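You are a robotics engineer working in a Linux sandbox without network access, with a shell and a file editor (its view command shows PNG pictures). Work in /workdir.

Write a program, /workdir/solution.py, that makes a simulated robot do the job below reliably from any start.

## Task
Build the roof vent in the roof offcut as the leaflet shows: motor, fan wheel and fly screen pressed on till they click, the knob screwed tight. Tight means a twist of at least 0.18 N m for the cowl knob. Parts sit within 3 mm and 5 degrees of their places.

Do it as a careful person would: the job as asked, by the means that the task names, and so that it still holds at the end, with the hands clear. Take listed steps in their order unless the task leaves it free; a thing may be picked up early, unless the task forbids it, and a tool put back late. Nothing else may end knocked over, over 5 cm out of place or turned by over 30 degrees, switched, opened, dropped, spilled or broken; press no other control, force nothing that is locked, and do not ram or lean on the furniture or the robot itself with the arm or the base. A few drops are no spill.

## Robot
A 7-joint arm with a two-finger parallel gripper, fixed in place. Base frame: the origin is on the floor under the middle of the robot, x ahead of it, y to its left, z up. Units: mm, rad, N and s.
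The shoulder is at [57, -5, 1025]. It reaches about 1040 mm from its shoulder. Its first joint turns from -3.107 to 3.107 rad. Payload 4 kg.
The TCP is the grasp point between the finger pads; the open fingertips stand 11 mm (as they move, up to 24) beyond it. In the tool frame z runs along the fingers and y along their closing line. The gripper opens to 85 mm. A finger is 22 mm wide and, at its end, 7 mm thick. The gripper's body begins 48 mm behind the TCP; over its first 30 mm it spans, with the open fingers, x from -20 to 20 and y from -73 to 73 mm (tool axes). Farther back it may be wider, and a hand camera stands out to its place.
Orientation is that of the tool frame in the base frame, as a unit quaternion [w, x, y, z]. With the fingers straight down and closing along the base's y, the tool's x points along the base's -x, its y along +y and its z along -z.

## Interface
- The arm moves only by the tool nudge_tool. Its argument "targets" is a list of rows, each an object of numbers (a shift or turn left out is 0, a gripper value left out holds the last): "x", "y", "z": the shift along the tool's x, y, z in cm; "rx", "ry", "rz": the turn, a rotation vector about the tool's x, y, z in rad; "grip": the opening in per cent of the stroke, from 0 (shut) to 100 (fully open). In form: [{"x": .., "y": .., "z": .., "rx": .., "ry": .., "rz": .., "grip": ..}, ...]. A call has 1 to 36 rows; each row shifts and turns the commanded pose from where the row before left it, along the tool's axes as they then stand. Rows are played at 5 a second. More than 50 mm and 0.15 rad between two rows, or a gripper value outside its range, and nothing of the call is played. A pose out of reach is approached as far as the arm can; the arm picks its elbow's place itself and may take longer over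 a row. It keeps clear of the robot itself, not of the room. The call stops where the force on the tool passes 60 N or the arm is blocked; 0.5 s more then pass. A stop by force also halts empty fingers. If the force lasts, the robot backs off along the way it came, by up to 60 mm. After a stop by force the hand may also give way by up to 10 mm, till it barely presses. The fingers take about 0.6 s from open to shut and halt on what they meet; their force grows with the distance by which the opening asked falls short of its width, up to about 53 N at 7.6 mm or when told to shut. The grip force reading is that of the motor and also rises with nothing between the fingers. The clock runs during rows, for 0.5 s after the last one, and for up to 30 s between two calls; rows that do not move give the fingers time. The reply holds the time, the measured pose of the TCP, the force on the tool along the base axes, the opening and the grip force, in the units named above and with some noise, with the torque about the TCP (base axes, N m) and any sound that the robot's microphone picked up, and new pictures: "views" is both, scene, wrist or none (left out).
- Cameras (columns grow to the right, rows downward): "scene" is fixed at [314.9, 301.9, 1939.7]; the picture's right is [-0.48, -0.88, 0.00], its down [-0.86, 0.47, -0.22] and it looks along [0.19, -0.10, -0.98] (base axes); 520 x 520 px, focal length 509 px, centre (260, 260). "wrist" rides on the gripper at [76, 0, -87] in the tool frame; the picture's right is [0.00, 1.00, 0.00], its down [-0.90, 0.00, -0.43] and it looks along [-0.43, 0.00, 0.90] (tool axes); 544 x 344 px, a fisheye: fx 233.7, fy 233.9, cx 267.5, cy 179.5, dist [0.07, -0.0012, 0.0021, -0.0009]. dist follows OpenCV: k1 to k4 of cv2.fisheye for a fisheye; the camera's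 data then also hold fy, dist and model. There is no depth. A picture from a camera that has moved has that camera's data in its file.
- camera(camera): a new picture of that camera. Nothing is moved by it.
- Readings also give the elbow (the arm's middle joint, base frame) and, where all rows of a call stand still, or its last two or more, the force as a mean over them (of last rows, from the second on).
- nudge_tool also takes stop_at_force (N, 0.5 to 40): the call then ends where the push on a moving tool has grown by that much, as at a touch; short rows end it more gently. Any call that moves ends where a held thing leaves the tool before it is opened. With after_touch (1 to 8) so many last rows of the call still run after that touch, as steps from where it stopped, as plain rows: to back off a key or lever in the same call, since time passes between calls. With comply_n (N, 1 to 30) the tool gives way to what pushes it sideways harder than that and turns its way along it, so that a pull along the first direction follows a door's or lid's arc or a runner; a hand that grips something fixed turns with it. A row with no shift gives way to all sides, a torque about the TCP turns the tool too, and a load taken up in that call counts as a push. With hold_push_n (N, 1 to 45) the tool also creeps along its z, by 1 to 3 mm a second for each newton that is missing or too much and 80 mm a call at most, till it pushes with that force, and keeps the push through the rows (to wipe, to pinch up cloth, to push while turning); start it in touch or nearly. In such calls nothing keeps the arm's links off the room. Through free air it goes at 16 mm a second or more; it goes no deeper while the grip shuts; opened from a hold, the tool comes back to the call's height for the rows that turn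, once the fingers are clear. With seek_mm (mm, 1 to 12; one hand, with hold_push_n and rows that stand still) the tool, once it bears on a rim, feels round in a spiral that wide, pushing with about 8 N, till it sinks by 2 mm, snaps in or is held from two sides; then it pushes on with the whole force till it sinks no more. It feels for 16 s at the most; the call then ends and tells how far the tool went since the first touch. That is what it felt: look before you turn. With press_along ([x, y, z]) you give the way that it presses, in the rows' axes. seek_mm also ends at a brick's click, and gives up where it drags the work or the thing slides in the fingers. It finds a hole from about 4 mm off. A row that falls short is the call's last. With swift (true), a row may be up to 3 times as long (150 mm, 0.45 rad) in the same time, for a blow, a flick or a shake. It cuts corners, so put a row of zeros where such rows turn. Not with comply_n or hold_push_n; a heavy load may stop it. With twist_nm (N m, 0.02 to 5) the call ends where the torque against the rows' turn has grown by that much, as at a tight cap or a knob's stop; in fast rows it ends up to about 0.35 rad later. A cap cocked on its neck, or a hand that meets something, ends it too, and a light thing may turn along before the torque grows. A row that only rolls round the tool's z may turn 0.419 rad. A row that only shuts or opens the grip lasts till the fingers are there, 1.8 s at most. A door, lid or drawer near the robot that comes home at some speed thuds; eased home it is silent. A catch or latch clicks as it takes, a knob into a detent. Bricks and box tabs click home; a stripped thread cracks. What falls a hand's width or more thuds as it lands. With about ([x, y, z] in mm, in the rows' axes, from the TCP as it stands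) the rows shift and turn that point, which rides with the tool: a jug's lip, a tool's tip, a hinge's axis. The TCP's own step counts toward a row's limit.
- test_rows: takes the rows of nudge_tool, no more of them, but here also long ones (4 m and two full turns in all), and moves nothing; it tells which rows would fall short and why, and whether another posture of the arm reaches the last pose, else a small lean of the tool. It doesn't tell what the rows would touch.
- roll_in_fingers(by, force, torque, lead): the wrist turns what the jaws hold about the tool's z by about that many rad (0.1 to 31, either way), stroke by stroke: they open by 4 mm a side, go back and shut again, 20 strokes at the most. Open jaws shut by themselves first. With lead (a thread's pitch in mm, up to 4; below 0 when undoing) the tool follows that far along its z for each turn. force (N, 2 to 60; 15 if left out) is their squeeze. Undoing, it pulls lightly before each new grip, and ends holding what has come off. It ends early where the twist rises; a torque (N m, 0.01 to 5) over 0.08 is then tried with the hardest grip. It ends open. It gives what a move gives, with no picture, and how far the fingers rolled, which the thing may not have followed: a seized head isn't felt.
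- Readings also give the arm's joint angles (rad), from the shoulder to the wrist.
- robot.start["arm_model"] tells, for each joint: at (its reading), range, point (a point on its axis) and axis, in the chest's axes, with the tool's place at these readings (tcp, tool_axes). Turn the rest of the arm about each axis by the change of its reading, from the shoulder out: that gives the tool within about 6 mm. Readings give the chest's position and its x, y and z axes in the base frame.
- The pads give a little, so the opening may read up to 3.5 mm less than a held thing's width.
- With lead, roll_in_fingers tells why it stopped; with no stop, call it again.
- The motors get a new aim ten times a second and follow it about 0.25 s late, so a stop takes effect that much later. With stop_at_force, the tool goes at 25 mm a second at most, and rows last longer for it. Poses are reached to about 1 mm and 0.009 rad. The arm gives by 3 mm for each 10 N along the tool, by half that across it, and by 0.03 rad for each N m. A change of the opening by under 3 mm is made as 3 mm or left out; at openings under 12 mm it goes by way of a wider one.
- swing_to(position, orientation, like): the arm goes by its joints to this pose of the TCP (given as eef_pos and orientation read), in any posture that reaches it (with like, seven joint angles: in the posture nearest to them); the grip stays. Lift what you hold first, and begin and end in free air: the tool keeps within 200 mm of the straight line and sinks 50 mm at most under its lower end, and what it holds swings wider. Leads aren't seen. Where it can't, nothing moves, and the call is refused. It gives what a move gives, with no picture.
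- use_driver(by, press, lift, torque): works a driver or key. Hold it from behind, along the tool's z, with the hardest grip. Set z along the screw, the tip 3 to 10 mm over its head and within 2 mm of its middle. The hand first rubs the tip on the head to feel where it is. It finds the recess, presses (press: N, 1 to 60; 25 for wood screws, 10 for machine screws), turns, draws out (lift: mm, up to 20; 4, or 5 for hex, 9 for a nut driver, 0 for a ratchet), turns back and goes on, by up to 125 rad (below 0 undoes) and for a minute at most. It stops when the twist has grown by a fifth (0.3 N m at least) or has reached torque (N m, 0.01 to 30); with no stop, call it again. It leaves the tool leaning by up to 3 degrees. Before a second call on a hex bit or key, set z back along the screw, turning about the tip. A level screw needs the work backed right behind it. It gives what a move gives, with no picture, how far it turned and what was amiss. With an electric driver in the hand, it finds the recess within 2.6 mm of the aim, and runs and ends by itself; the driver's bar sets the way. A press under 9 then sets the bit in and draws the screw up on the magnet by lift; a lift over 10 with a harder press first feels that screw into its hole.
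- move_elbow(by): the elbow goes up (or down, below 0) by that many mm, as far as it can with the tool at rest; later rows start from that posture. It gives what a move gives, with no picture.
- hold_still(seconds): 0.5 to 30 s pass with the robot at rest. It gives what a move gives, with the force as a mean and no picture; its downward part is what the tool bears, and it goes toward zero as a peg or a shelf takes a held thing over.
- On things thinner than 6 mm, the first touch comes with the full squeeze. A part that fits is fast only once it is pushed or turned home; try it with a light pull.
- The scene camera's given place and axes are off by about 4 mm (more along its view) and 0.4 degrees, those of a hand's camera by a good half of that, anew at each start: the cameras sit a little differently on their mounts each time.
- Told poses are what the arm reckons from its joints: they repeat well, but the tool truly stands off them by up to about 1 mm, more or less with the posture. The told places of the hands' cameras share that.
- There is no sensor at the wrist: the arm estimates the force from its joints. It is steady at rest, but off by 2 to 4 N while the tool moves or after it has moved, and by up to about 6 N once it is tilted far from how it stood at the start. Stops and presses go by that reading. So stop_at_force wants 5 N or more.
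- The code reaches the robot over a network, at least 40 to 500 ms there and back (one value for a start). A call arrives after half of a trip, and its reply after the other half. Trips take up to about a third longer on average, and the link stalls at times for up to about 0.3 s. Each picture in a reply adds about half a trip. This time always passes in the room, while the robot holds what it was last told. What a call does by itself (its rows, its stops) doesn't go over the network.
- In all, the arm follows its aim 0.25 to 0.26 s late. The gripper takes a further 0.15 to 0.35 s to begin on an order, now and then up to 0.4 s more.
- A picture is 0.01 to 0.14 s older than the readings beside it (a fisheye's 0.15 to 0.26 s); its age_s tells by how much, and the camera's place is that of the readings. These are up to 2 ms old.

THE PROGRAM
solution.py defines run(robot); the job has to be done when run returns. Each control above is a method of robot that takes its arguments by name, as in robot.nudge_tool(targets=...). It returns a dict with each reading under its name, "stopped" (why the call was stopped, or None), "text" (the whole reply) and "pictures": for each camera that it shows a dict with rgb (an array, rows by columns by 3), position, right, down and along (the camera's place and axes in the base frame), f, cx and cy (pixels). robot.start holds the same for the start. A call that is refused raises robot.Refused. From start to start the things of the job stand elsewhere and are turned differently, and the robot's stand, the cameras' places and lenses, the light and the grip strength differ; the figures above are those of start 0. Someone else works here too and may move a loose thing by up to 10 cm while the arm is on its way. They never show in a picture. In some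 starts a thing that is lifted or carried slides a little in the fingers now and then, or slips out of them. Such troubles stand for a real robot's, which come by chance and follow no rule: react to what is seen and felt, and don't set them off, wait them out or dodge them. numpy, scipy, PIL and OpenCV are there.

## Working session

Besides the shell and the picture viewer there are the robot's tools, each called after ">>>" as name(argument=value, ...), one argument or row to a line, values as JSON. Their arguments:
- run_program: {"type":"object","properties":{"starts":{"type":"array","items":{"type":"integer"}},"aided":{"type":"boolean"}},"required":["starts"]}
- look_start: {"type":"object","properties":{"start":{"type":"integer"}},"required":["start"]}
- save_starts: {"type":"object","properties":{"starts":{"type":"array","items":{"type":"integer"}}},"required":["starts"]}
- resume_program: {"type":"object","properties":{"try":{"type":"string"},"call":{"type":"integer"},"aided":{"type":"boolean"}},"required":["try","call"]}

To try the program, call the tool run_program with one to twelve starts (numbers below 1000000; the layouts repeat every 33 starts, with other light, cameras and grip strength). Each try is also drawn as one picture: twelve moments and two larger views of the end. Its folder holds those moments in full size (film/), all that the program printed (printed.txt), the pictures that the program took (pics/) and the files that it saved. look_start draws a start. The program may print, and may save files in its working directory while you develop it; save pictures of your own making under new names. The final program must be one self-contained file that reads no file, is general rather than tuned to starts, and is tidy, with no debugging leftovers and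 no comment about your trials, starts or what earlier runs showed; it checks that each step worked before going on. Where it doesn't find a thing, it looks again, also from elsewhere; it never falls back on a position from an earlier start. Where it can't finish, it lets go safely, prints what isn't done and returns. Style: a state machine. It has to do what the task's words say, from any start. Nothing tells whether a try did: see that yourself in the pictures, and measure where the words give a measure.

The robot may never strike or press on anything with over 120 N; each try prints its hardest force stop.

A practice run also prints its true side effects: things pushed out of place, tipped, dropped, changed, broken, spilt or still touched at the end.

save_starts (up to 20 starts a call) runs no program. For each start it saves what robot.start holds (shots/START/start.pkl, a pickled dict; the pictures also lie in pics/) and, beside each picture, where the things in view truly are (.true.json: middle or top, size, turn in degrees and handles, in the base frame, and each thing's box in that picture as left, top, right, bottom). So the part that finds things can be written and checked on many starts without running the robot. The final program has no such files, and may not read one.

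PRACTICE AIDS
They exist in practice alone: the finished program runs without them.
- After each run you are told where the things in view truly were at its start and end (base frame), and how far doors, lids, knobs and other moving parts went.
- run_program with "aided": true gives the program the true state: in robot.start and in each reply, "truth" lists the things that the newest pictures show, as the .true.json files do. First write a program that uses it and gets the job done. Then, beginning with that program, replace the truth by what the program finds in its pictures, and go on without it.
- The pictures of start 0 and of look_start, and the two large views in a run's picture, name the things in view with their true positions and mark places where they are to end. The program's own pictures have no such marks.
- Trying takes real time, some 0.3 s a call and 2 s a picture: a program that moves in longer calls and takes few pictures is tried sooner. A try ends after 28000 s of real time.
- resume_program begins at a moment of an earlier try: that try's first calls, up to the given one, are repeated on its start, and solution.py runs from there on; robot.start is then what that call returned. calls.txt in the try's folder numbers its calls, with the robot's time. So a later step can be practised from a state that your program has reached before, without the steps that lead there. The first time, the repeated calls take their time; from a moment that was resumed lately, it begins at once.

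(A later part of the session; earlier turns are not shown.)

View /tmp/a.png

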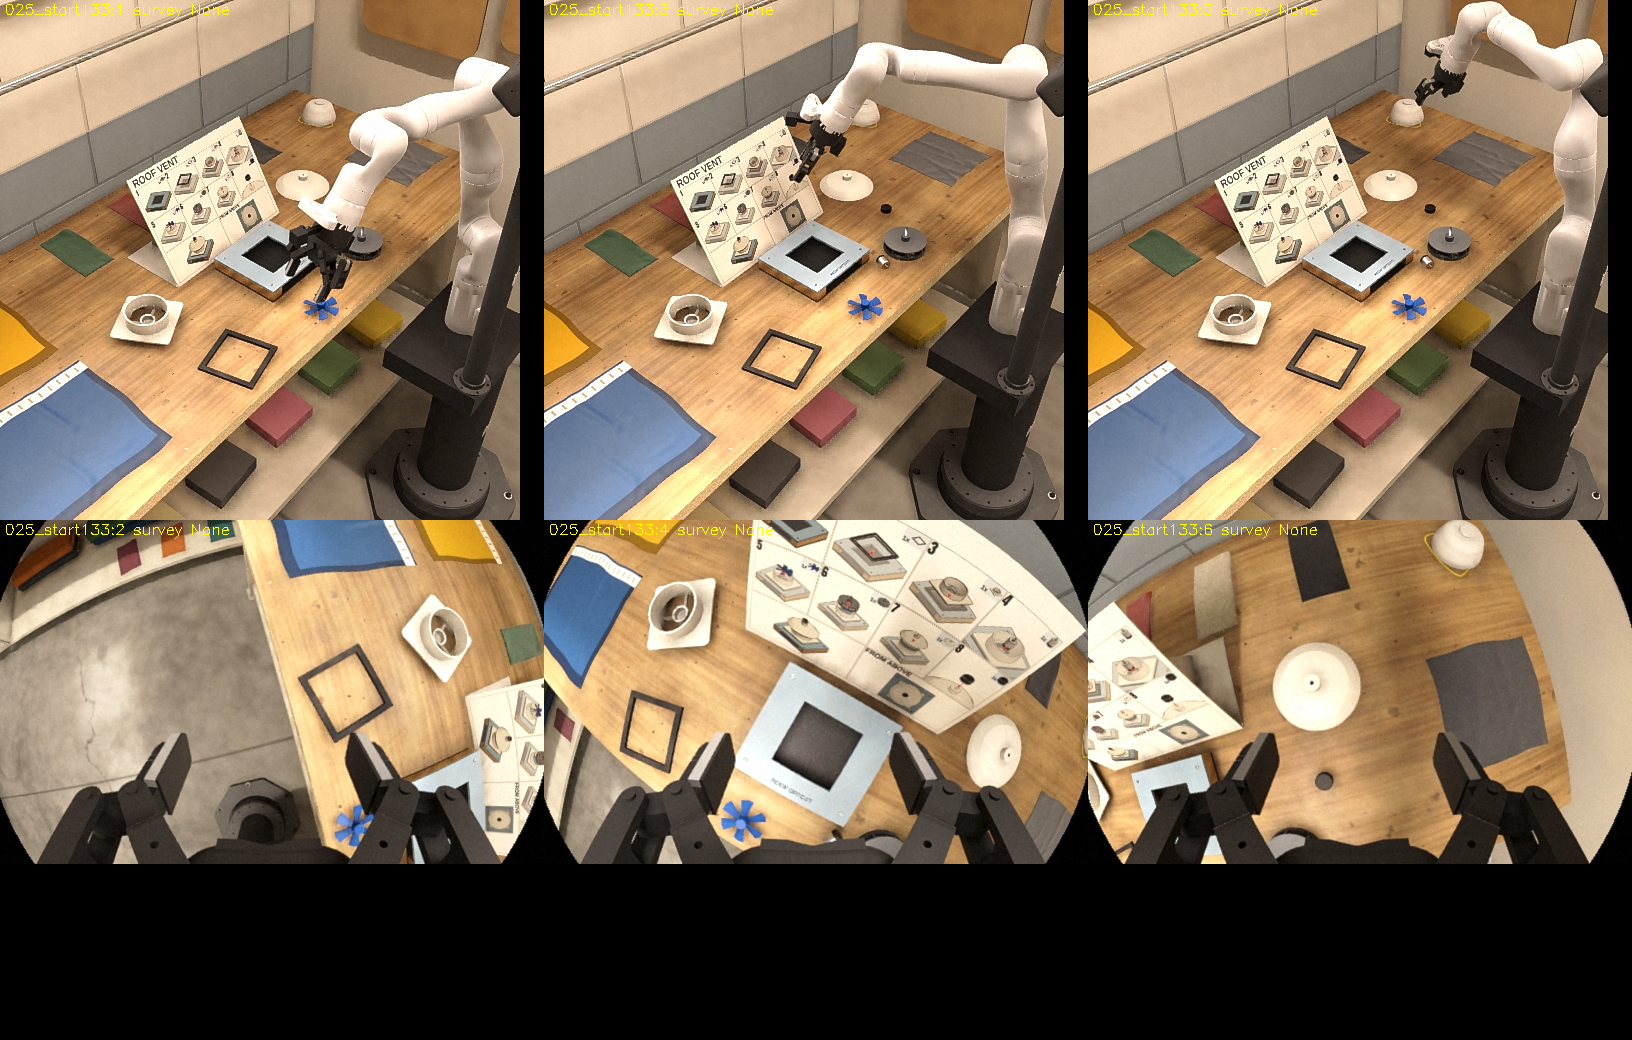

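```bash
cd /workdir; ls; ls runs | tail -20; wc -l src/*.py; cat src/a_geometry.py src/b_models.py
```

```text
dev
pics
runs
shots
solution.py
src
start0
024_start116
024_start117
024_start118
024_start119
024_start120
024_start121
024_start122
024_start123
025_start124
025_start125
025_start126
025_start127
025_start128
025_start129
025_start130
025_start131
025_start132
025_start133
025_start134
025_start135
   97 src/a_geometry.py
  209 src/b_models.py
  342 src/c_vision.py
  191 src/d_planning.py
  156 src/e_arm.py
  623 src/f_job.py
 1618 total
"""Builds the roof vent in the roof offcut: seal, body, motor, fan wheel, fly screen, cowl, knob.

The file holds, in this order: geometry, models of the parts, vision, motion planning, the arm,
and the job as a state machine. Lengths are mm, angles rad, forces N. A pose is a 4 x 4 matrix
in the base frame; a part's own frame lies in the middle of its foot, with z along its axis.
"""
import collections
import contextlib
import enum
import functools
import itertools
import math

import cv2
import numpy as np
from scipy.spatial.transform import Rotation

# ---------------------------------------------------------------- geometry

X, Y, Z = np.eye(3)
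DOWN = np.diag([1.0, -1.0, -1.0])       # fingers down, the hand camera on the +x side


def turn(vector):
    return cv2.Rodrigues(np.asarray(vector, float))[0]


def turn_of(rotation):
    return Rotation.from_matrix(rotation).as_rotvec()


def frame(place=(0, 0, 0), rotation=np.eye(3)):
    pose = np.eye(4)
    pose[:3, :3], pose[:3, 3] = rotation, place
    return pose


def upright(x, y, z, yaw=0.0):
    return frame((x, y, z), turn(Z * yaw))


def inverse(pose):
    return frame(-pose[:3, 3] @ pose[:3, :3], pose[:3, :3].T)


def apply(pose, points):
    return np.asarray(points, float) @ pose[:3, :3].T + pose[:3, 3]


def shifted(pose, by):
    return frame(pose[:3, 3] + by, pose[:3, :3])


def wrap(angle, period=2 * math.pi):
    return (angle + period / 2) % period - period / 2


def heading(angle):
    return np.array([math.cos(angle), math.sin(angle), 0.0])


def unit(vectors):
    return vectors / (np.linalg.norm(vectors, axis=-1, keepdims=True) + 1e-9)


def yaw_of(pose):
    return math.atan2(pose[1, 0] - pose[0, 1], pose[0, 0] + pose[1, 1])


def tilt_of(pose):
    return math.acos(np.clip(pose[2, 2], -1, 1))


def apart(a, b):
    """The level distance between two poses."""
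    return math.hypot(*(a[:2, 3] - b[:2, 3]))


def ramp(values, low, high):
    return np.clip((values - low) / (high - low), 0, 1)


def circle(radius, z, count=16):
    angles = np.arange(count) * 2 * math.pi / count
    return np.c_[radius * np.cos(angles), radius * np.sin(angles), np.full(count, float(z))]


def square(half, z, count=4, longer=0.0, span=0.8):
    """Points on the four sides, `count` on each; `longer` adds to the half length along y."""
    along, ones = np.linspace(-span, span, count), np.ones(count)
    sides = np.r_[np.c_[ones, along], np.c_[-along, ones], np.c_[-ones, -along], np.c_[along, -ones]]
    return np.c_[sides * (half, half + longer), np.full(4 * count, float(z))]


def line(a, b, count):
    return np.linspace(np.asarray(a, float), np.asarray(b, float), count)


# ---------------------------------------------------------------- models

class Ring:
    """An upright tube or disc, round or four-sided.

    `edges` names the edges that the cameras can rely on: T and B are the outer top and bottom
    edges, t and b the inner ones, S the flanks. They count where they lie on the outline;
    those in `creases` also show where they lie between two visible faces.
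    """

    def __init__(self, outer, bottom, top, inner=0.0, sided=False, longer=0.0, edges='TBS', creases=''):
        self.outer, self.inner, self.bottom, self.top = outer, inner, bottom, top
        self.sided, self.longer, self.edges, self.creases = sided, longer, edges, creases

    def holds(self, points, margin):
        x, y, z = np.abs(points[..., 0]), np.abs(points[..., 1]), points[..., 2]
        outer = np.maximum(x, y - self.longer) if self.sided else np.hypot(x, y)
        inside = (outer < self.outer + margin) & (z > self.bottom - margin) & (z < self.top + margin)
        if self.inner:
            inside &= (np.maximum(x, y) if self.sided else outer) > self.inner - margin
        return inside

    def outline(self, eye):
        """Points and tangents of the edges that show from `eye`."""
        for name in self.edges.replace('S', ''):
            outer, top = name.isupper(), name in 'Tt'
            size, z = self.outer if outer else self.inner, self.top if top else self.bottom
            if self.sided:
                points = square(size, z, 14, self.longer * outer, 0.85)
                normals = np.repeat([X, Y, -X, -Y], 14, axis=0)
            else:
                points = circle(size, z, int(np.clip(size * 2.5, 10, 64)))
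                normals = unit(points * (1, 1, 0))
            wall_shows = ((eye - points) * normals).sum(1) * (1 if outer else -1) > 0
            face_shows = (eye[2] > z) == top
            shows = (wall_shows | face_shows) if name in self.creases else (wall_shows != face_shows)
            yield points[shows], np.cross(Z, normals[shows])
        distance = math.hypot(eye[0], eye[1])
        if 'S' in self.edges and distance > self.outer:
            for side in (-1, 1):
                foot = self.outer * heading(math.atan2(eye[1], eye[0]) + side * math.acos(self.outer / distance))
                count = max(2, int((self.top - self.bottom) / 3))
                yield line(foot + Z * (self.bottom + 1.5), foot + Z * (self.top - 1.5), count), np.tile(Z, (count, 1))

    def skin(self, step=22):
        rings = [(self.outer, self.top)] + [(size, self.bottom) for size in np.arange(self.outer, self.inner, -step)]
        return np.concatenate([square(size, z, 154 // step, self.longer, 1) if self.sided
                               else circle(size, z, int(5.5 * size / step) + 5) for size, z in rings])


class Block:
    """A box between two corners; `slope` shears it along x as z rises."""

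    def __init__(self, low, high, slope=0.0):
        self.low, self.high, self.slope = np.minimum(low, high), np.maximum(low, high), slope

    def holds(self, points, margin):
        points = points - self.slope * points[..., 2:] * X
        return ((points > self.low - margin) & (points < self.high + margin)).all(-1)

    def outline(self, eye):
        return ()

    def skin(self):
        counts = np.maximum(2, np.ceil((self.high - self.low) / 22).astype(int) + 1)
        grid = np.array(list(itertools.product(*map(range, counts))))
        grid = grid[((grid == 0) | (grid == counts - 1)).sum(1) >= 2]
        points = self.low + grid * (self.high - self.low) / (counts - 1)
        return points + self.slope * points[:, 2:] * X


class Shape:
    """A thing made of solids.

    `wires` are further edges, each from one point to another. `marks` are groups of points with
    the colour class to be seen there. `period` is the turn after which it looks the same again
    (0 for a round thing), and `rest` its pose as it lies on the bench.
    """

    def __init__(self, name, solids, wires=(), marks=(), period=0.0, rest=np.eye(4)):
        self.name, self.solids, self.marks, self.period, self.rest = name, solids, marks, period, rest
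        self.wires = []
        for a, b in wires:
            points = line(a, b, int(np.clip(math.dist(a, b) / 5, 2, 14)) + 2)[1:-1]
            self.wires.append((points, np.tile(unit(np.subtract(b, a)), (len(points), 1))))
        self.skin = np.concatenate([solid.skin() for solid in solids])
        self.radius = np.linalg.norm(self.skin, axis=1).max()

    def holds(self, pose, points, margin):
        local = apply(inverse(pose), points)
        inside = np.zeros(local.shape[:-1], bool)
        near = (local * local).sum(-1) < (self.radius + 2 * abs(margin)) ** 2
        for solid in self.solids if near.any() else ():
            inside[near] |= solid.holds(local[near], margin)
        return inside

    def outline(self, pose, eye):
        """Points and tangents, in the thing's own frame, of the edges that show from `eye`."""
        local = apply(inverse(pose), eye)
        pieces = [piece for solid in self.solids for piece in solid.outline(local)] + self.wires
        return np.concatenate([piece[0] for piece in pieces]), np.concatenate([piece[1] for piece in pieces])


def blade_wires():
    corners = [(12, -5.2, 4.4), (42.75, -11.2, 2.3), (45.75, 0, 6.2), (42.75, 11.2, 10.1), (12, 5.2, 8.0)]
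    for blade in range(6):
        turned = apply(upright(0, 0, 0, blade * math.pi / 3), corners)
        yield from zip(turned, turned[1:])


def on_side(radius, middle):
    """The rest pose of a cylinder that lies with its axis along x."""
    return frame((-middle, 0, radius), turn(Y * math.pi / 2))


@functools.lru_cache(maxsize=None)
def hand_shape(gap):
    """The gripper at an opening, with its camera and the wrist, in the tool frame."""
    tip, half = fingertip(gap), gap / 2
    solids = [Block((-20, -64 - gap / 9, -92), (20, 64 + gap / 9, tip - 62)),
              Block((-38, -43, -150), (38, 43, -78)),
              Block((20, -18, -105), (93, 18, -68)),
              Block((-44, -44, -340), (44, 44, -150)),
              Block((44, -45, -190), (85, 45, -140))]
    for side in (-1, 1):
        solids += [Block((-11, side * half, tip - 14), (11, side * (half + 7.5), tip)),
                   Block((-11, side * half, tip - 37), (11, side * (half + 12), tip - 14)),
                   Block((-15, side * half, tip - 48), (15, side * (half + 24), tip - 37)),
                   Block((-20, side * min(half, 14), tip - 62), (20, side * (half + 42 - gap / 8), tip - 48))]
    return Shape('hand', solids)


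def fingertip(gap):
    """How far the fingertips stand beyond the TCP at an opening."""
    return 24 - 0.91 * (57.15 - math.sqrt(57.15 ** 2 - (gap / 2 - 4.5) ** 2))


QUARTER = math.pi / 2
OFFCUT_TOP = 40.0
OFFCUT = Shape(
    'roof offcut', [Ring(100, 0, OFFCUT_TOP, 55.5, True, 10, edges='Tt', creases='Tt')], period=math.pi,
    marks=[('plate', np.r_[square(68, 40), square(90, 40, longer=10)]), ('dark', square(35, 36)),
           ('not plate', square(114, 40, longer=10))])
LEAFLET = Shape(
    'leaflet', [Block((0, -210, 0), (200, 210, 265), slope=0.56)], period=2 * math.pi,
    wires=[((0, -210, 1), (0, 210, 1)), ((149, -210, 265), (149, 210, 265)),
           ((0, -210, 1), (149, -210, 265)), ((0, 210, 1), (149, 210, 265))],
    marks=[('paper', line((8, -195, 15), (8, 195, 15), 12)),
           ('paper', np.r_[line((11, -198, 20), (135, -198, 240), 5), line((11, 198, 20), (135, 198, 240), 5)]),
           ('not paper', line((-12, -195, 0), (-12, 195, 0), 12)),
           ('not paper', np.r_[line((11, -226, 20), (135, -226, 240), 5), line((11, 226, 20), (135, 226, 240), 5)])])
SEAL = Shape(
    'square seal', [Ring(68.8, 0.3, 7.5, 55.8, True, edges='TBtb')], period=QUARTER,
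    marks=[('dark', square(62.5, 5, 5)), ('wood', square(42, 0)), ('wood', square(82, 3))])
BODY = Shape(
    'vent body', [Ring(72.3, 16.3, 19.3, 50, True, edges='TB'), Ring(54, 19, 51.7, 49.8, edges='Tt', creases='t'),
                  Ring(54, 0, 16.3, 50, True, edges=''), Ring(18.3, 3, 18.5, 14.5, edges='T', creases='T')],
    period=QUARTER,
    marks=[('white', square(66, 19, 4, span=0.9)), ('wood', square(90, 12)), ('not white', circle(33, 30))])
MOTOR_SOLIDS = [Ring(13.5, 0, 6.8, creases='T'), Ring(13.4, 6.8, 29.5, edges='T', creases='T'),
                Ring(4.9, 29.5, 31.5, edges='T', creases='T'), Ring(1.9, 31.5, 42, edges='S')]
MOTOR = Shape(
    'fan motor', MOTOR_SOLIDS,
    marks=[('metal', circle(9, 30, 8)), ('wood', circle(40, 12))])
MOTOR_ON_SIDE = Shape(
    'fan motor', MOTOR_SOLIDS, period=2 * math.pi, rest=on_side(14, 15),
    marks=[('dark', line((-12, -8, 24), (-12, 8, 24), 3)),
           ('metal', np.r_[line((0, -6, 26), (0, 6, 26), 3), line((9, -6, 26), (9, 6, 26), 3)]),
           ('wood', circle(33, 12))])
WHEEL = Shape(
    'fan wheel', [Ring(10.5, 0, 22, edges=''), Ring(45.5, 2, 10, edges='')], blade_wires(), period=math.pi / 3,
    marks=[('blue', np.r_[circle(5, 18, 3), circle(22, 7, 6), circle(36, 7, 6)]), ('wood', circle(58, 5))])
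SCREEN = Shape(
    'fly screen', [Ring(58, 0, 29, 54.5, edges='T', creases='T'), Ring(55, 26, 29, edges=''),
                   Ring(12, 29, 43, edges=''), Ring(3, 43, 72, edges='S')],
    marks=[('grey', np.r_[circle(26, 29, 8), circle(50, 29)]), ('wood', circle(76, 14))])
COWL = Shape(
    'vent cowl', [Ring(82, 0, 2, 74, edges='TB'), Ring(75, 3, 8, 64, edges=''), Ring(66, 9, 15, 55, edges=''),
                  Ring(58, 16, 20, edges=''), Ring(14, 20, 41, 3.3, edges='t', creases='t')],
    marks=[('white', np.r_[circle(30, 24, 8), circle(52, 20, 8)]), ('white', circle(73, 8)), ('wood', circle(96, 2))])
KNOB = Shape(
    'cowl knob', [Ring(8, 0, 3.5, edges=''), Ring(16.15, 3.5, 16), Ring(12, 16, 18.5, edges='')],
    marks=[('glossy black', np.r_[circle(4, 12, 3), circle(11, 12, 8)]), ('wood', circle(31, 8))])
KNOB_SOLIDS = [Ring(8, 0, 3.5, edges='B'), Ring(16.15, 3.5, 16), Ring(13.5, 16, 18.5, edges='T')]
KNOB_ON_SIDE = Shape(
    'cowl knob', KNOB_SOLIDS, period=2 * math.pi, rest=on_side(16.15, 9.75),
    marks=[('glossy black', np.r_[line((0, -10, 26), (0, 10, 26), 5), circle(3, 16, 4)]), ('wood', circle(29, 14))])
KNOB_FLIPPED = Shape(
    'cowl knob', [Ring(8, 0, 3.5, 3, edges='b', creases='b')] + KNOB.solids[1:], rest=frame(Z * 18.5, DOWN),
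    marks=[('glossy black', circle(11, 14, 8)), ('wood', circle(31, 8))])

# How a part is held: on a wall `radius` from its axis (0: across the axis), from height `low` to `high`.
Hold = collections.namedtuple('Hold', 'radius low high width opening leans')
# Heights of a part's foot over the bench: `clear` of its mate, lying `loose` on it, and `home`.
# `press` is the opening at which the fingertips push it home, and the height on it where they bear.
# `on_side` and `flipped` are the other ways in which it may lie.
Part = collections.namedtuple('Part', 'shape hold clear loose home press on_side flipped', defaults=(None,) * 3)
SLIGHT_LEANS = (0.0, 0.15, 0.3, 0.45)
PARTS = [
    Part(SEAL, Hold(62.3, 1.2, 8, 13, 36, (0.0, 0.15, 0.3, 0.5)), 46, 40, 40),
    Part(BODY, Hold(51, 26, 52, 6, 28, (0.0, 0.2, 0.35, 0.5, 0.65, 0.8, 0.95)), 48, 32, 32),
    Part(MOTOR, Hold(0, 16, 30, 28, 50, SLIGHT_LEANS), 51, 38, 37, (13, 30), MOTOR_ON_SIDE),
    Part(WHEEL, Hold(0, 11.5, 22, 22, 44, SLIGHT_LEANS), 79, 71.5, 69.5, (0, 22)),
    Part(SCREEN, Hold(0, 31, 43, 24, 46, SLIGHT_LEANS), 85, 77, 76, (34, 29)),
    Part(COWL, Hold(0, 29, 41, 28, 50, SLIGHT_LEANS + (0.6,)), 124, 96, 96),
    Part(KNOB, Hold(0, 3, 18, 32, 54, SLIGHT_LEANS), 148, 143, 137, None, KNOB_ON_SIDE, KNOB_FLIPPED),
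]
```

```bash
cd /workdir; cat src/c_vision.py
```

```text
# ---------------------------------------------------------------- vision

Sighting = collections.namedtuple('Sighting', 'pose support count')     # support: the share of `count` edge points seen
CELL = 3.0
GRID_X, GRID_Y = np.arange(-150, 1250, CELL), np.arange(-800, 1100, CELL)


def sample(image, pixels, outside=0.0):
    """The image at pixel positions of any layout."""
    flat = pixels.reshape(-1, 2).astype(np.float32)
    padded = np.resize(flat, (len(flat) // 512 + 1, 512, 2))
    values = cv2.remap(image, padded, None, cv2.INTER_LINEAR, borderValue=(outside,) * 3)
    return values.reshape(-1, *image.shape[2:])[:len(flat)].reshape(pixels.shape[:-1] + image.shape[2:])


class View:
    """One picture with its camera. `cover` lists the (shape, pose) pairs that may hide things in it."""

    def __init__(self, picture, cover=(), mount=np.eye(4)):
        self.picture, self.cover = picture, list(cover)
        self.told = frame(picture['position'], np.array([picture[key] for key in ('right', 'down', 'along')]).T)
        self.camera = self.told @ mount
        self.image = cv2.GaussianBlur(picture['rgb'].astype(np.float32), (0, 0), 0.6)
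        self.log = np.log(self.image + 8)
        self.height, self.width = self.image.shape[:2]
        self.classes, self.layers = None, {}

    @property
    def eye(self):
        return self.camera[:3, 3]

    def project(self, points, camera=None):
        lens = self.picture
        local = apply(inverse(self.camera if camera is None else camera), points)
        if lens.get('model') != 'fisheye':
            return local[..., :2] / np.maximum(local[..., 2:], 1) * lens['f'] + (lens['cx'] - 0.5, lens['cy'] - 0.5)
        off_axis = np.hypot(local[..., 0], local[..., 1]) + 1e-9
        angle = np.minimum(np.arctan2(off_axis, local[..., 2]), 1.6)
        scale = angle * np.polyval([*lens['dist'][::-1], 1], angle * angle) / off_axis
        return local[..., :2] * scale[..., None] * (lens['f'], lens['fy']) + (lens['cx'], lens['cy'])

    def in_picture(self, pixels):
        u, v = pixels[..., 0], pixels[..., 1]
        inside = (u > 4) & (v > 4) & (u < self.width - 5) & (v < self.height - 5)
        if self.picture.get('model') == 'fisheye':
            inside &= np.hypot(u - self.picture['cx'], v - self.picture['cy']) < 0.48 * self.width
        return inside

    def shows(self, points, own=()):
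        """Which points are in the picture and hidden neither by the cover nor by the things in `own`."""
        shown = self.in_picture(self.project(points))
        lengths = np.linalg.norm(self.eye - points, axis=1)[:, None]
        steps = np.hstack([np.minimum(np.arange(2, 130, 2.0), lengths - 45),
                           np.maximum(lengths - np.arange(45, 150, 3.0), 2)])
        rays = points[:, None] + unit(self.eye - points)[:, None] * steps[..., None]
        for things, margin in ((self.cover, 1.5), (own, -0.4)):
            for shape, pose in things:
                shown &= ~shape.holds(pose, rays, margin).any(1)
        return shown

    def colour(self, name):
        """How well each pixel fits a colour class, from 0 to 1. Colours are taken relative to the wood."""
        if self.classes is None:
            light, cool = self.log.mean(2), self.log[..., 2] - self.log[..., 0]
            lit = cool[light > np.percentile(light, 30)]
            warm = lit[lit < np.percentile(lit, 85) - 0.18]
            cool = cool - (np.median(warm) if warm.size else lit.min())
            weight = (np.abs(cool) < 0.12) * (light > 3.8) + np.float32(1e-4)
            small = [cv2.GaussianBlur(a[::4, ::4], (0, 0), 10) for a in (weight * light, weight)]
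            light = light - cv2.resize(small[0] / small[1], light.shape[::-1])
            neutral, dark, blue = ramp(cool, 0.17, 0.32), ramp(-light, 0.3, 0.65), ramp(cool, 0.72, 1.0)
            grey = neutral * ramp(light, -1.0, -0.6) * ramp(-light, -0.4, -0.15) * (1 - blue)
            self.classes = {
                'wood': (1 - neutral) * ramp(light, -0.9, -0.5), 'dark': dark * (1 - blue), 'blue': blue,
                'metal': neutral * (1 - dark) * (1 - blue), 'white': neutral * ramp(light, 0.0, 0.22) * (1 - blue),
                'grey': grey, 'glossy black': np.maximum(dark * ramp(cool, 0.05, 0.25) * (1 - blue), 0.6 * grey),
                'paper': neutral * ramp(light, -0.25, 0.05) * (1 - blue),
                'plate': ramp(cool, 0.3, 0.5) * ramp(light, -0.4, -0.1)}
        return 1 - self.classes[name[4:]] if name.startswith('not ') else self.classes[name]

    def layer(self, name, z):
        """A colour class as seen from above, on the level plane at height z."""
        z = round(z / 4) * 4
        if z not in self.layers:
            pixels = self.project(np.dstack([*np.meshgrid(GRID_X, GRID_Y), np.full((len(GRID_Y), len(GRID_X)), z)]))
            pixels[~self.in_picture(pixels)] = -9
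            self.layers[z] = pixels.astype(np.float32)
        if (name, z) not in self.layers:
            self.layers[name, z] = cv2.remap(self.colour(name), self.layers[z], None, cv2.INTER_LINEAR, borderValue=0.3)
        return self.layers[name, z]

    def grain(self):
        """The direction of the edges, as the cosine and sine of twice their normal's angle, weighed by contrast."""
        if 'grain' not in self.layers:
            log = np.log(self.image + 20)
            du, dv = (cv2.Sobel(log, -1, *order, scale=1 / 8) for order in ((1, 0), (0, 1)))
            uu, vv, uv = (du * du).sum(2), (dv * dv).sum(2), (du * dv).sum(2)
            field = np.dstack([uu - vv, 2 * uv]) / (uu + vv + 0.05 ** 2)[..., None]
            self.layers['grain'] = cv2.GaussianBlur(field, (0, 0), 1.0)
        return self.layers['grain']

    def edges(self, shape, pose):
        """The thing's visible edge points (own frame), their pixels and their normals in the picture."""
        points, tangents = shape.outline(pose, self.eye)
        solid = [(shape, pose)] if not shape.wires else []
        shown = self.shows(apply(pose, points), solid)
        points, tangents = points[shown], tangents[shown]
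        pixels = self.project(apply(pose, points))
        along = unit(self.project(apply(pose, points + 0.3 * tangents)) - pixels)
        return points, pixels, along[:, ::-1] * (1, -1)

    def nearest_edges(self, pixels, normals, width):
        """For each pixel the offset along its normal to the likeliest edge, and whether there is one."""
        steps = np.arange(-width - 1, width + 1.01, 0.5)
        along = normals[:, ::-1] * (-1, 1)
        strip = pixels[:, None, None] + normals[:, None, None] * steps[:, None, None] \
            + along[:, None, None] * np.array([-1.0, 0, 1])[:, None]
        profile = sample(self.image, strip).mean(2)
        slope = np.linalg.norm(profile[:, 2:] - profile[:, :-2], axis=2)
        left, middle, right = slope[:, :-2], slope[:, 1:-1], slope[:, 2:]
        merit = np.where((middle >= right) & (middle > left), middle * np.exp(-(steps[2:-2] / width) ** 2), 0)
        best = np.arange(len(pixels)), merit.argmax(1)
        curve = np.minimum(left[best] - 2 * middle[best] + right[best], -1e-6)
        offsets = steps[2:-2][best[1]] + np.clip(0.25 * (left[best] - right[best]) / curve, -0.5, 0.5)
        return offsets, merit[best] > np.clip(profile.mean((1, 2)) / 20, 2, 4)


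def yaws_of(shape, step):
    return np.arange(0, shape.period, step) if shape.period else [0.0]


def colour_peaks(view, shape, level, count=3):
    """The places on a level where the colours fit the thing best: (score, pose), the best first."""
    size = max(np.abs(points[:, :2]).max() for _, points in shape.marks)
    pad = int(size * 1.5 / CELL) + 1
    rows, columns = len(GRID_Y) - 2 * pad, len(GRID_X) - 2 * pad
    best, best_yaw = np.zeros((2, rows, columns), np.float32)
    for yaw in yaws_of(shape, min(0.45, 11 / size)):
        score = np.ones_like(best)
        for name, points in shape.marks:
            total = np.zeros_like(best)
            for x, y, z in apply(upright(0, 0, level, yaw), points):
                row, column = pad + round(y / CELL), pad + round(x / CELL)
                total += view.layer(name, z)[row:row + rows, column:column + columns]
            score *= (total / len(points)) ** (2 if name == 'wood' else 1)
        best_yaw[score > best] = yaw
        best = np.maximum(best, score)
    best, peaks = cv2.GaussianBlur(best, (0, 0), 1), []
    for _ in range(count):
        row, column = np.unravel_index(best.argmax(), best.shape)
        pose = upright(GRID_X[pad + column], GRID_Y[pad + row], level, best_yaw[row, column])
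        peaks.append((float(best[row, column]), pose @ shape.rest))
        cv2.circle(best, (int(column), int(row)), int(size / CELL), 0, -1)
    return peaks


def colour_fit(view, shape, pose):
    """How well the colours on the thing itself fit it at this pose, from 0 to 1."""
    score = 1.0
    for name, points in shape.marks:
        if name != 'wood':
            pixels = view.project(apply(pose @ inverse(shape.rest), points))
            score *= sample(view.colour(name), pixels, 0.3).mean()
    return score


def edge_scores(view, shape, pose, shifts):
    """How well the thing's edges agree with the picture when it is moved by each of the shifts."""
    points, _, normals = view.edges(shape, pose)
    if len(points) < 8:
        return np.zeros(len(shifts))
    doubled = np.c_[normals[:, 0] ** 2 - normals[:, 1] ** 2, 2 * normals[:, 0] * normals[:, 1]]
    return (sample(view.grain(), view.project(apply(pose, points) + shifts[:, None])) * doubled).sum(2).mean(1)


def best_match(view, shape, poses, shifts, by_colour=False):
    """Of the poses, each moved by any of the shifts, the one whose edges agree best with the picture."""
    best = 0, poses[0]
    for pose in poses:
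        scores = edge_scores(view, shape, pose, shifts)
        moved = shifted(pose, shifts[scores.argmax()])
        score = scores.max() * (0.3 + colour_fit(view, shape, moved) if by_colour else 1)
        if score > best[0]:
            best = score, moved
    return best[1]


def shifts_in(first, second, reach, step):
    steps = np.arange(-reach, reach + 0.1, step)
    return np.array([a * first + b * second for a in steps for b in steps])


def turned_about(pivot, axis, angles, pose):
    return [pivot @ frame(rotation=turn(axis * angle)) @ inverse(pivot) @ pose for angle in angles]


def fit(views, shape, pose, spread, about=None, mount_spread=(0,) * 6, widths=(5, 4, 3, 2, 2, 1.5)):
    """Fits a thing's edges to the pictures.

    `spread` is how far the pose may be off: three shifts and three turns along the axes of the
    frame `about`. With `mount_spread` the views' common camera mount is fitted too, and changed.
    """
    about = frame(pose[:3, 3]) if about is None else about
    spread = np.r_[spread, mount_spread].astype(float)
    free, start, cameras = np.flatnonzero(spread), inverse(about) @ pose, [view.camera for view in views]

    def unpack(values):
        step = np.zeros(12)
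        step[free] = values * spread[free]
        return about @ frame(step[:3], turn(step[3:6])) @ start, frame(step[6:9], turn(step[9:]))

    def misses(values, found):
        moved, mount = unpack(values)
        return np.concatenate([((view.project(apply(moved, points), camera @ mount) - pixels) * normals).sum(1)
                               for view, camera, (points, pixels, normals) in zip(views, cameras, found)])

    values = np.zeros(len(free))
    for width in widths:
        found, count = [], 0
        for view in views:
            points, pixels, normals = view.edges(shape, pose)
            offsets, seen = view.nearest_edges(pixels, normals, width)
            found.append((points[seen], (pixels + normals * offsets[:, None])[seen], normals[seen]))
            count += len(points)
        if count < 8:
            return Sighting(pose, 0.0, 0)
        for _ in range(4):
            miss = misses(values, found)
            slopes = np.array([misses(values + 1e-3 * step, found) - miss for step in np.eye(len(free))]).T / 1e-3
            weights = 1.5 / (1 + (miss / (0.3 * width)) ** 2)
            values -= np.linalg.solve((slopes.T * weights) @ slopes + np.eye(len(free)),
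                                      (slopes.T * weights) @ miss + values)
        pose, mount = unpack(values)
        for view, camera in zip(views, cameras):
            view.camera = camera @ mount
    return Sighting(pose, float((np.abs(misses(values, found)) < 1).sum() / count), count)


def sight(view, shape, guess, reach=12, turn_by=None, z_spread=0.0):
    """Finds a resting thing near a guess; `turn_by` limits the search for its yaw."""
    step = 2.5 / shape.radius + 0.02
    yaws = yaws_of(shape, step) if turn_by is None or not shape.period else np.arange(-turn_by, turn_by + 0.01, step)
    poses = turned_about(frame((guess @ inverse(shape.rest))[:3, 3]), Z, yaws, guess)
    ray = view.eye - guess[:3, 3]
    shifts = np.concatenate([shifts_in(X, Y, reach, 2.0) + ray * rise / ray[2]
                             for rise in np.linspace(-z_spread, z_spread, 9 if z_spread else 1)])
    pose = best_match(view, shape, poses, shifts, by_colour=True)
    return fit([view], shape, pose, (5, 5, z_spread, 0, 0, 0.15 * bool(shape.period)), widths=(3, 2, 2, 1.5))


def plainest(first, *others):
    """The first sighting, unless another fits the picture better by more than it departs from that one."""
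    def merit(other):
        change = inverse(first.pose) @ other.pose
        return other.support - 0.12 - 0.4 * tilt_of(change) - 0.006 * np.linalg.norm(change[:3, 3])

    best = max(others, key=merit)
    return best if merit(best) > first.support else first


def sight_in_hand(view, shape, tool, guess):
    """Finds the held part, which can slide and swing between the pads."""
    pads, spin = tool @ frame(Z * 16), 0.08 * bool(shape.period)
    kept = fit([view], shape, guess, (1, 0.7, 0, 0, 0, spin), pads, widths=(3, 2, 1.5))
    if kept.support > 0.87:
        return kept
    poses = turned_about(pads, Y, np.arange(-0.3, 0.31, 0.04), guess)
    far = best_match(view, shape, poses, shifts_in(tool[:3, 0], tool[:3, 2], 10.5, 1.5))
    return plainest(kept, *(fit([view], shape, pose, (2.5, 0.7, 2.5, 0.03, 0.05, spin), pads, widths=(4, 3, 2, 2, 1.5))
                            for pose in (guess, far)))


def shows_bore(view, pose):
    """Whether the knob that stands at `pose` has its dark bore on top."""
    top, light = apply(pose, Z * 9.25) + Z * 9.25, view.log.mean(2)
    return max(np.percentile(sample(light, view.project(top + shift + circle(5.5, 0))), 25)
               - sample(light, view.project(top + shift + circle(1.2, 0))).mean() for shift in shifts_in(X, Y, 2, 1)) > 0.3


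def resting_places(shape, ground, middle, reach):
    """The ways in which a fallen thing may lie near `middle`: pairs of a pose and the shifts that go with it.

    `ground` gives the heights of what is there, for any points. The thing lies as low as it can.
    """
    points = apply(shape.rest, np.concatenate([solid.skin(9) for solid in shape.solids]))
    centre = Z * np.median(points[:, 2])
    size, pad = int(reach / CELL), int(shape.radius / CELL) + 8
    steps = np.arange(-size - pad, size + pad + 1) * CELL
    grid = np.dstack(np.meshgrid(steps, steps)) + middle[:2]
    heights, inner = ground(grid), slice(pad, -pad)
    rolls = abs(shape.rest[2, 2]) < 0.5
    tilts = [0 * Z] + [heading(QUARTER + side) * tilt for tilt in np.arange(0.12, 0.9, 0.12)
                       for side in np.linspace(0, 2 * math.pi, 2 if rolls else int(8 + 16 * tilt), endpoint=False)]
    for yaw in yaws_of(shape, 0.2):
        poses = [frame(rotation=turn(Z * yaw) @ turn(tilt)) @ frame(-centre) for tilt in tilts]
        rests = np.full((len(poses), 2 * size + 1, 2 * size + 1), -np.inf, np.float32)
        for pose, rest in zip(poses, rests):
            for x, y, z in apply(pose, points).tolist():
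                row, column = pad + round(y / CELL), pad + round(x / CELL)
                np.maximum(rest, heights[row:row + len(rest), column:column + len(rest)] - z, out=rest)
        for pose, rest, low in zip(poses, rests, rests < rests.min(0) + 0.035 * shape.radius):
            if low.any():
                yield pose @ shape.rest, np.c_[grid[inner, inner][low], rest[low]]


def stands_out(view, shape, pose, shifts):
    """How well the thing's own colours fit at each shift, and differ from those round it."""
    def pixels(points):
        return view.project(apply(pose @ inverse(shape.rest), points) + shifts[:, None])

    score = 1
    for name, points in shape.marks:
        if name != 'wood':
            score = score * sample(view.colour(name), pixels(points), 0.3).mean(1)
    around = sample(view.log, pixels(np.concatenate([points for name, points in shape.marks if name == 'wood'])))
    own = np.median(sample(view.log, pixels(shape.marks[0][1])), 1, keepdims=True)
    light = (around - own).mean(2, keepdims=True)
    return score * ramp(np.abs(light[..., 0]) / 3 + np.linalg.norm(around - own - light, axis=2), 0.04, 0.16).mean(1)


def locate(views, shape, places):
    """The sightings of a fallen thing at the likeliest of its resting places, with their scores."""
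    def mean(measure, pose, shifts):
        return sum(measure(view, shape, pose, shifts) for view in views) / len(views)

    seeds = []
    for pose, shifts in places:
        scores = mean(stands_out, pose, shifts)
        for _ in range(3):
            best = scores.argmax()
            near = np.linalg.norm(shifts - shifts[best], axis=1) < 12
            seeds.append((scores[best], shifted(pose, shifts[best]), shifts[near] - shifts[best]))
            scores[near] = 0
    matches = []
    for _, pose, shifts in sorted(seeds, key=lambda seed: -seed[0])[:40]:
        scores = mean(edge_scores, pose, shifts) * mean(stands_out, pose, shifts)
        matches.append((scores.max(), shifted(pose, shifts[scores.argmax()])))
    for _, pose in sorted(matches, key=lambda match: -match[0])[:8]:
        found = fit(views, shape, pose, (4, 4, 4, 0.08, 0.08, 0.1 * bool(shape.period)), widths=(7, 5, 4, 3, 2, 1.5))
        shown = found.count / sum(len(shape.outline(found.pose, view.eye)[0]) for view in views)
        yield found.support * (mean(stands_out, found.pose, np.zeros((1, 3)))[0] * min(1, shown / 0.7)) ** 0.3, found
```

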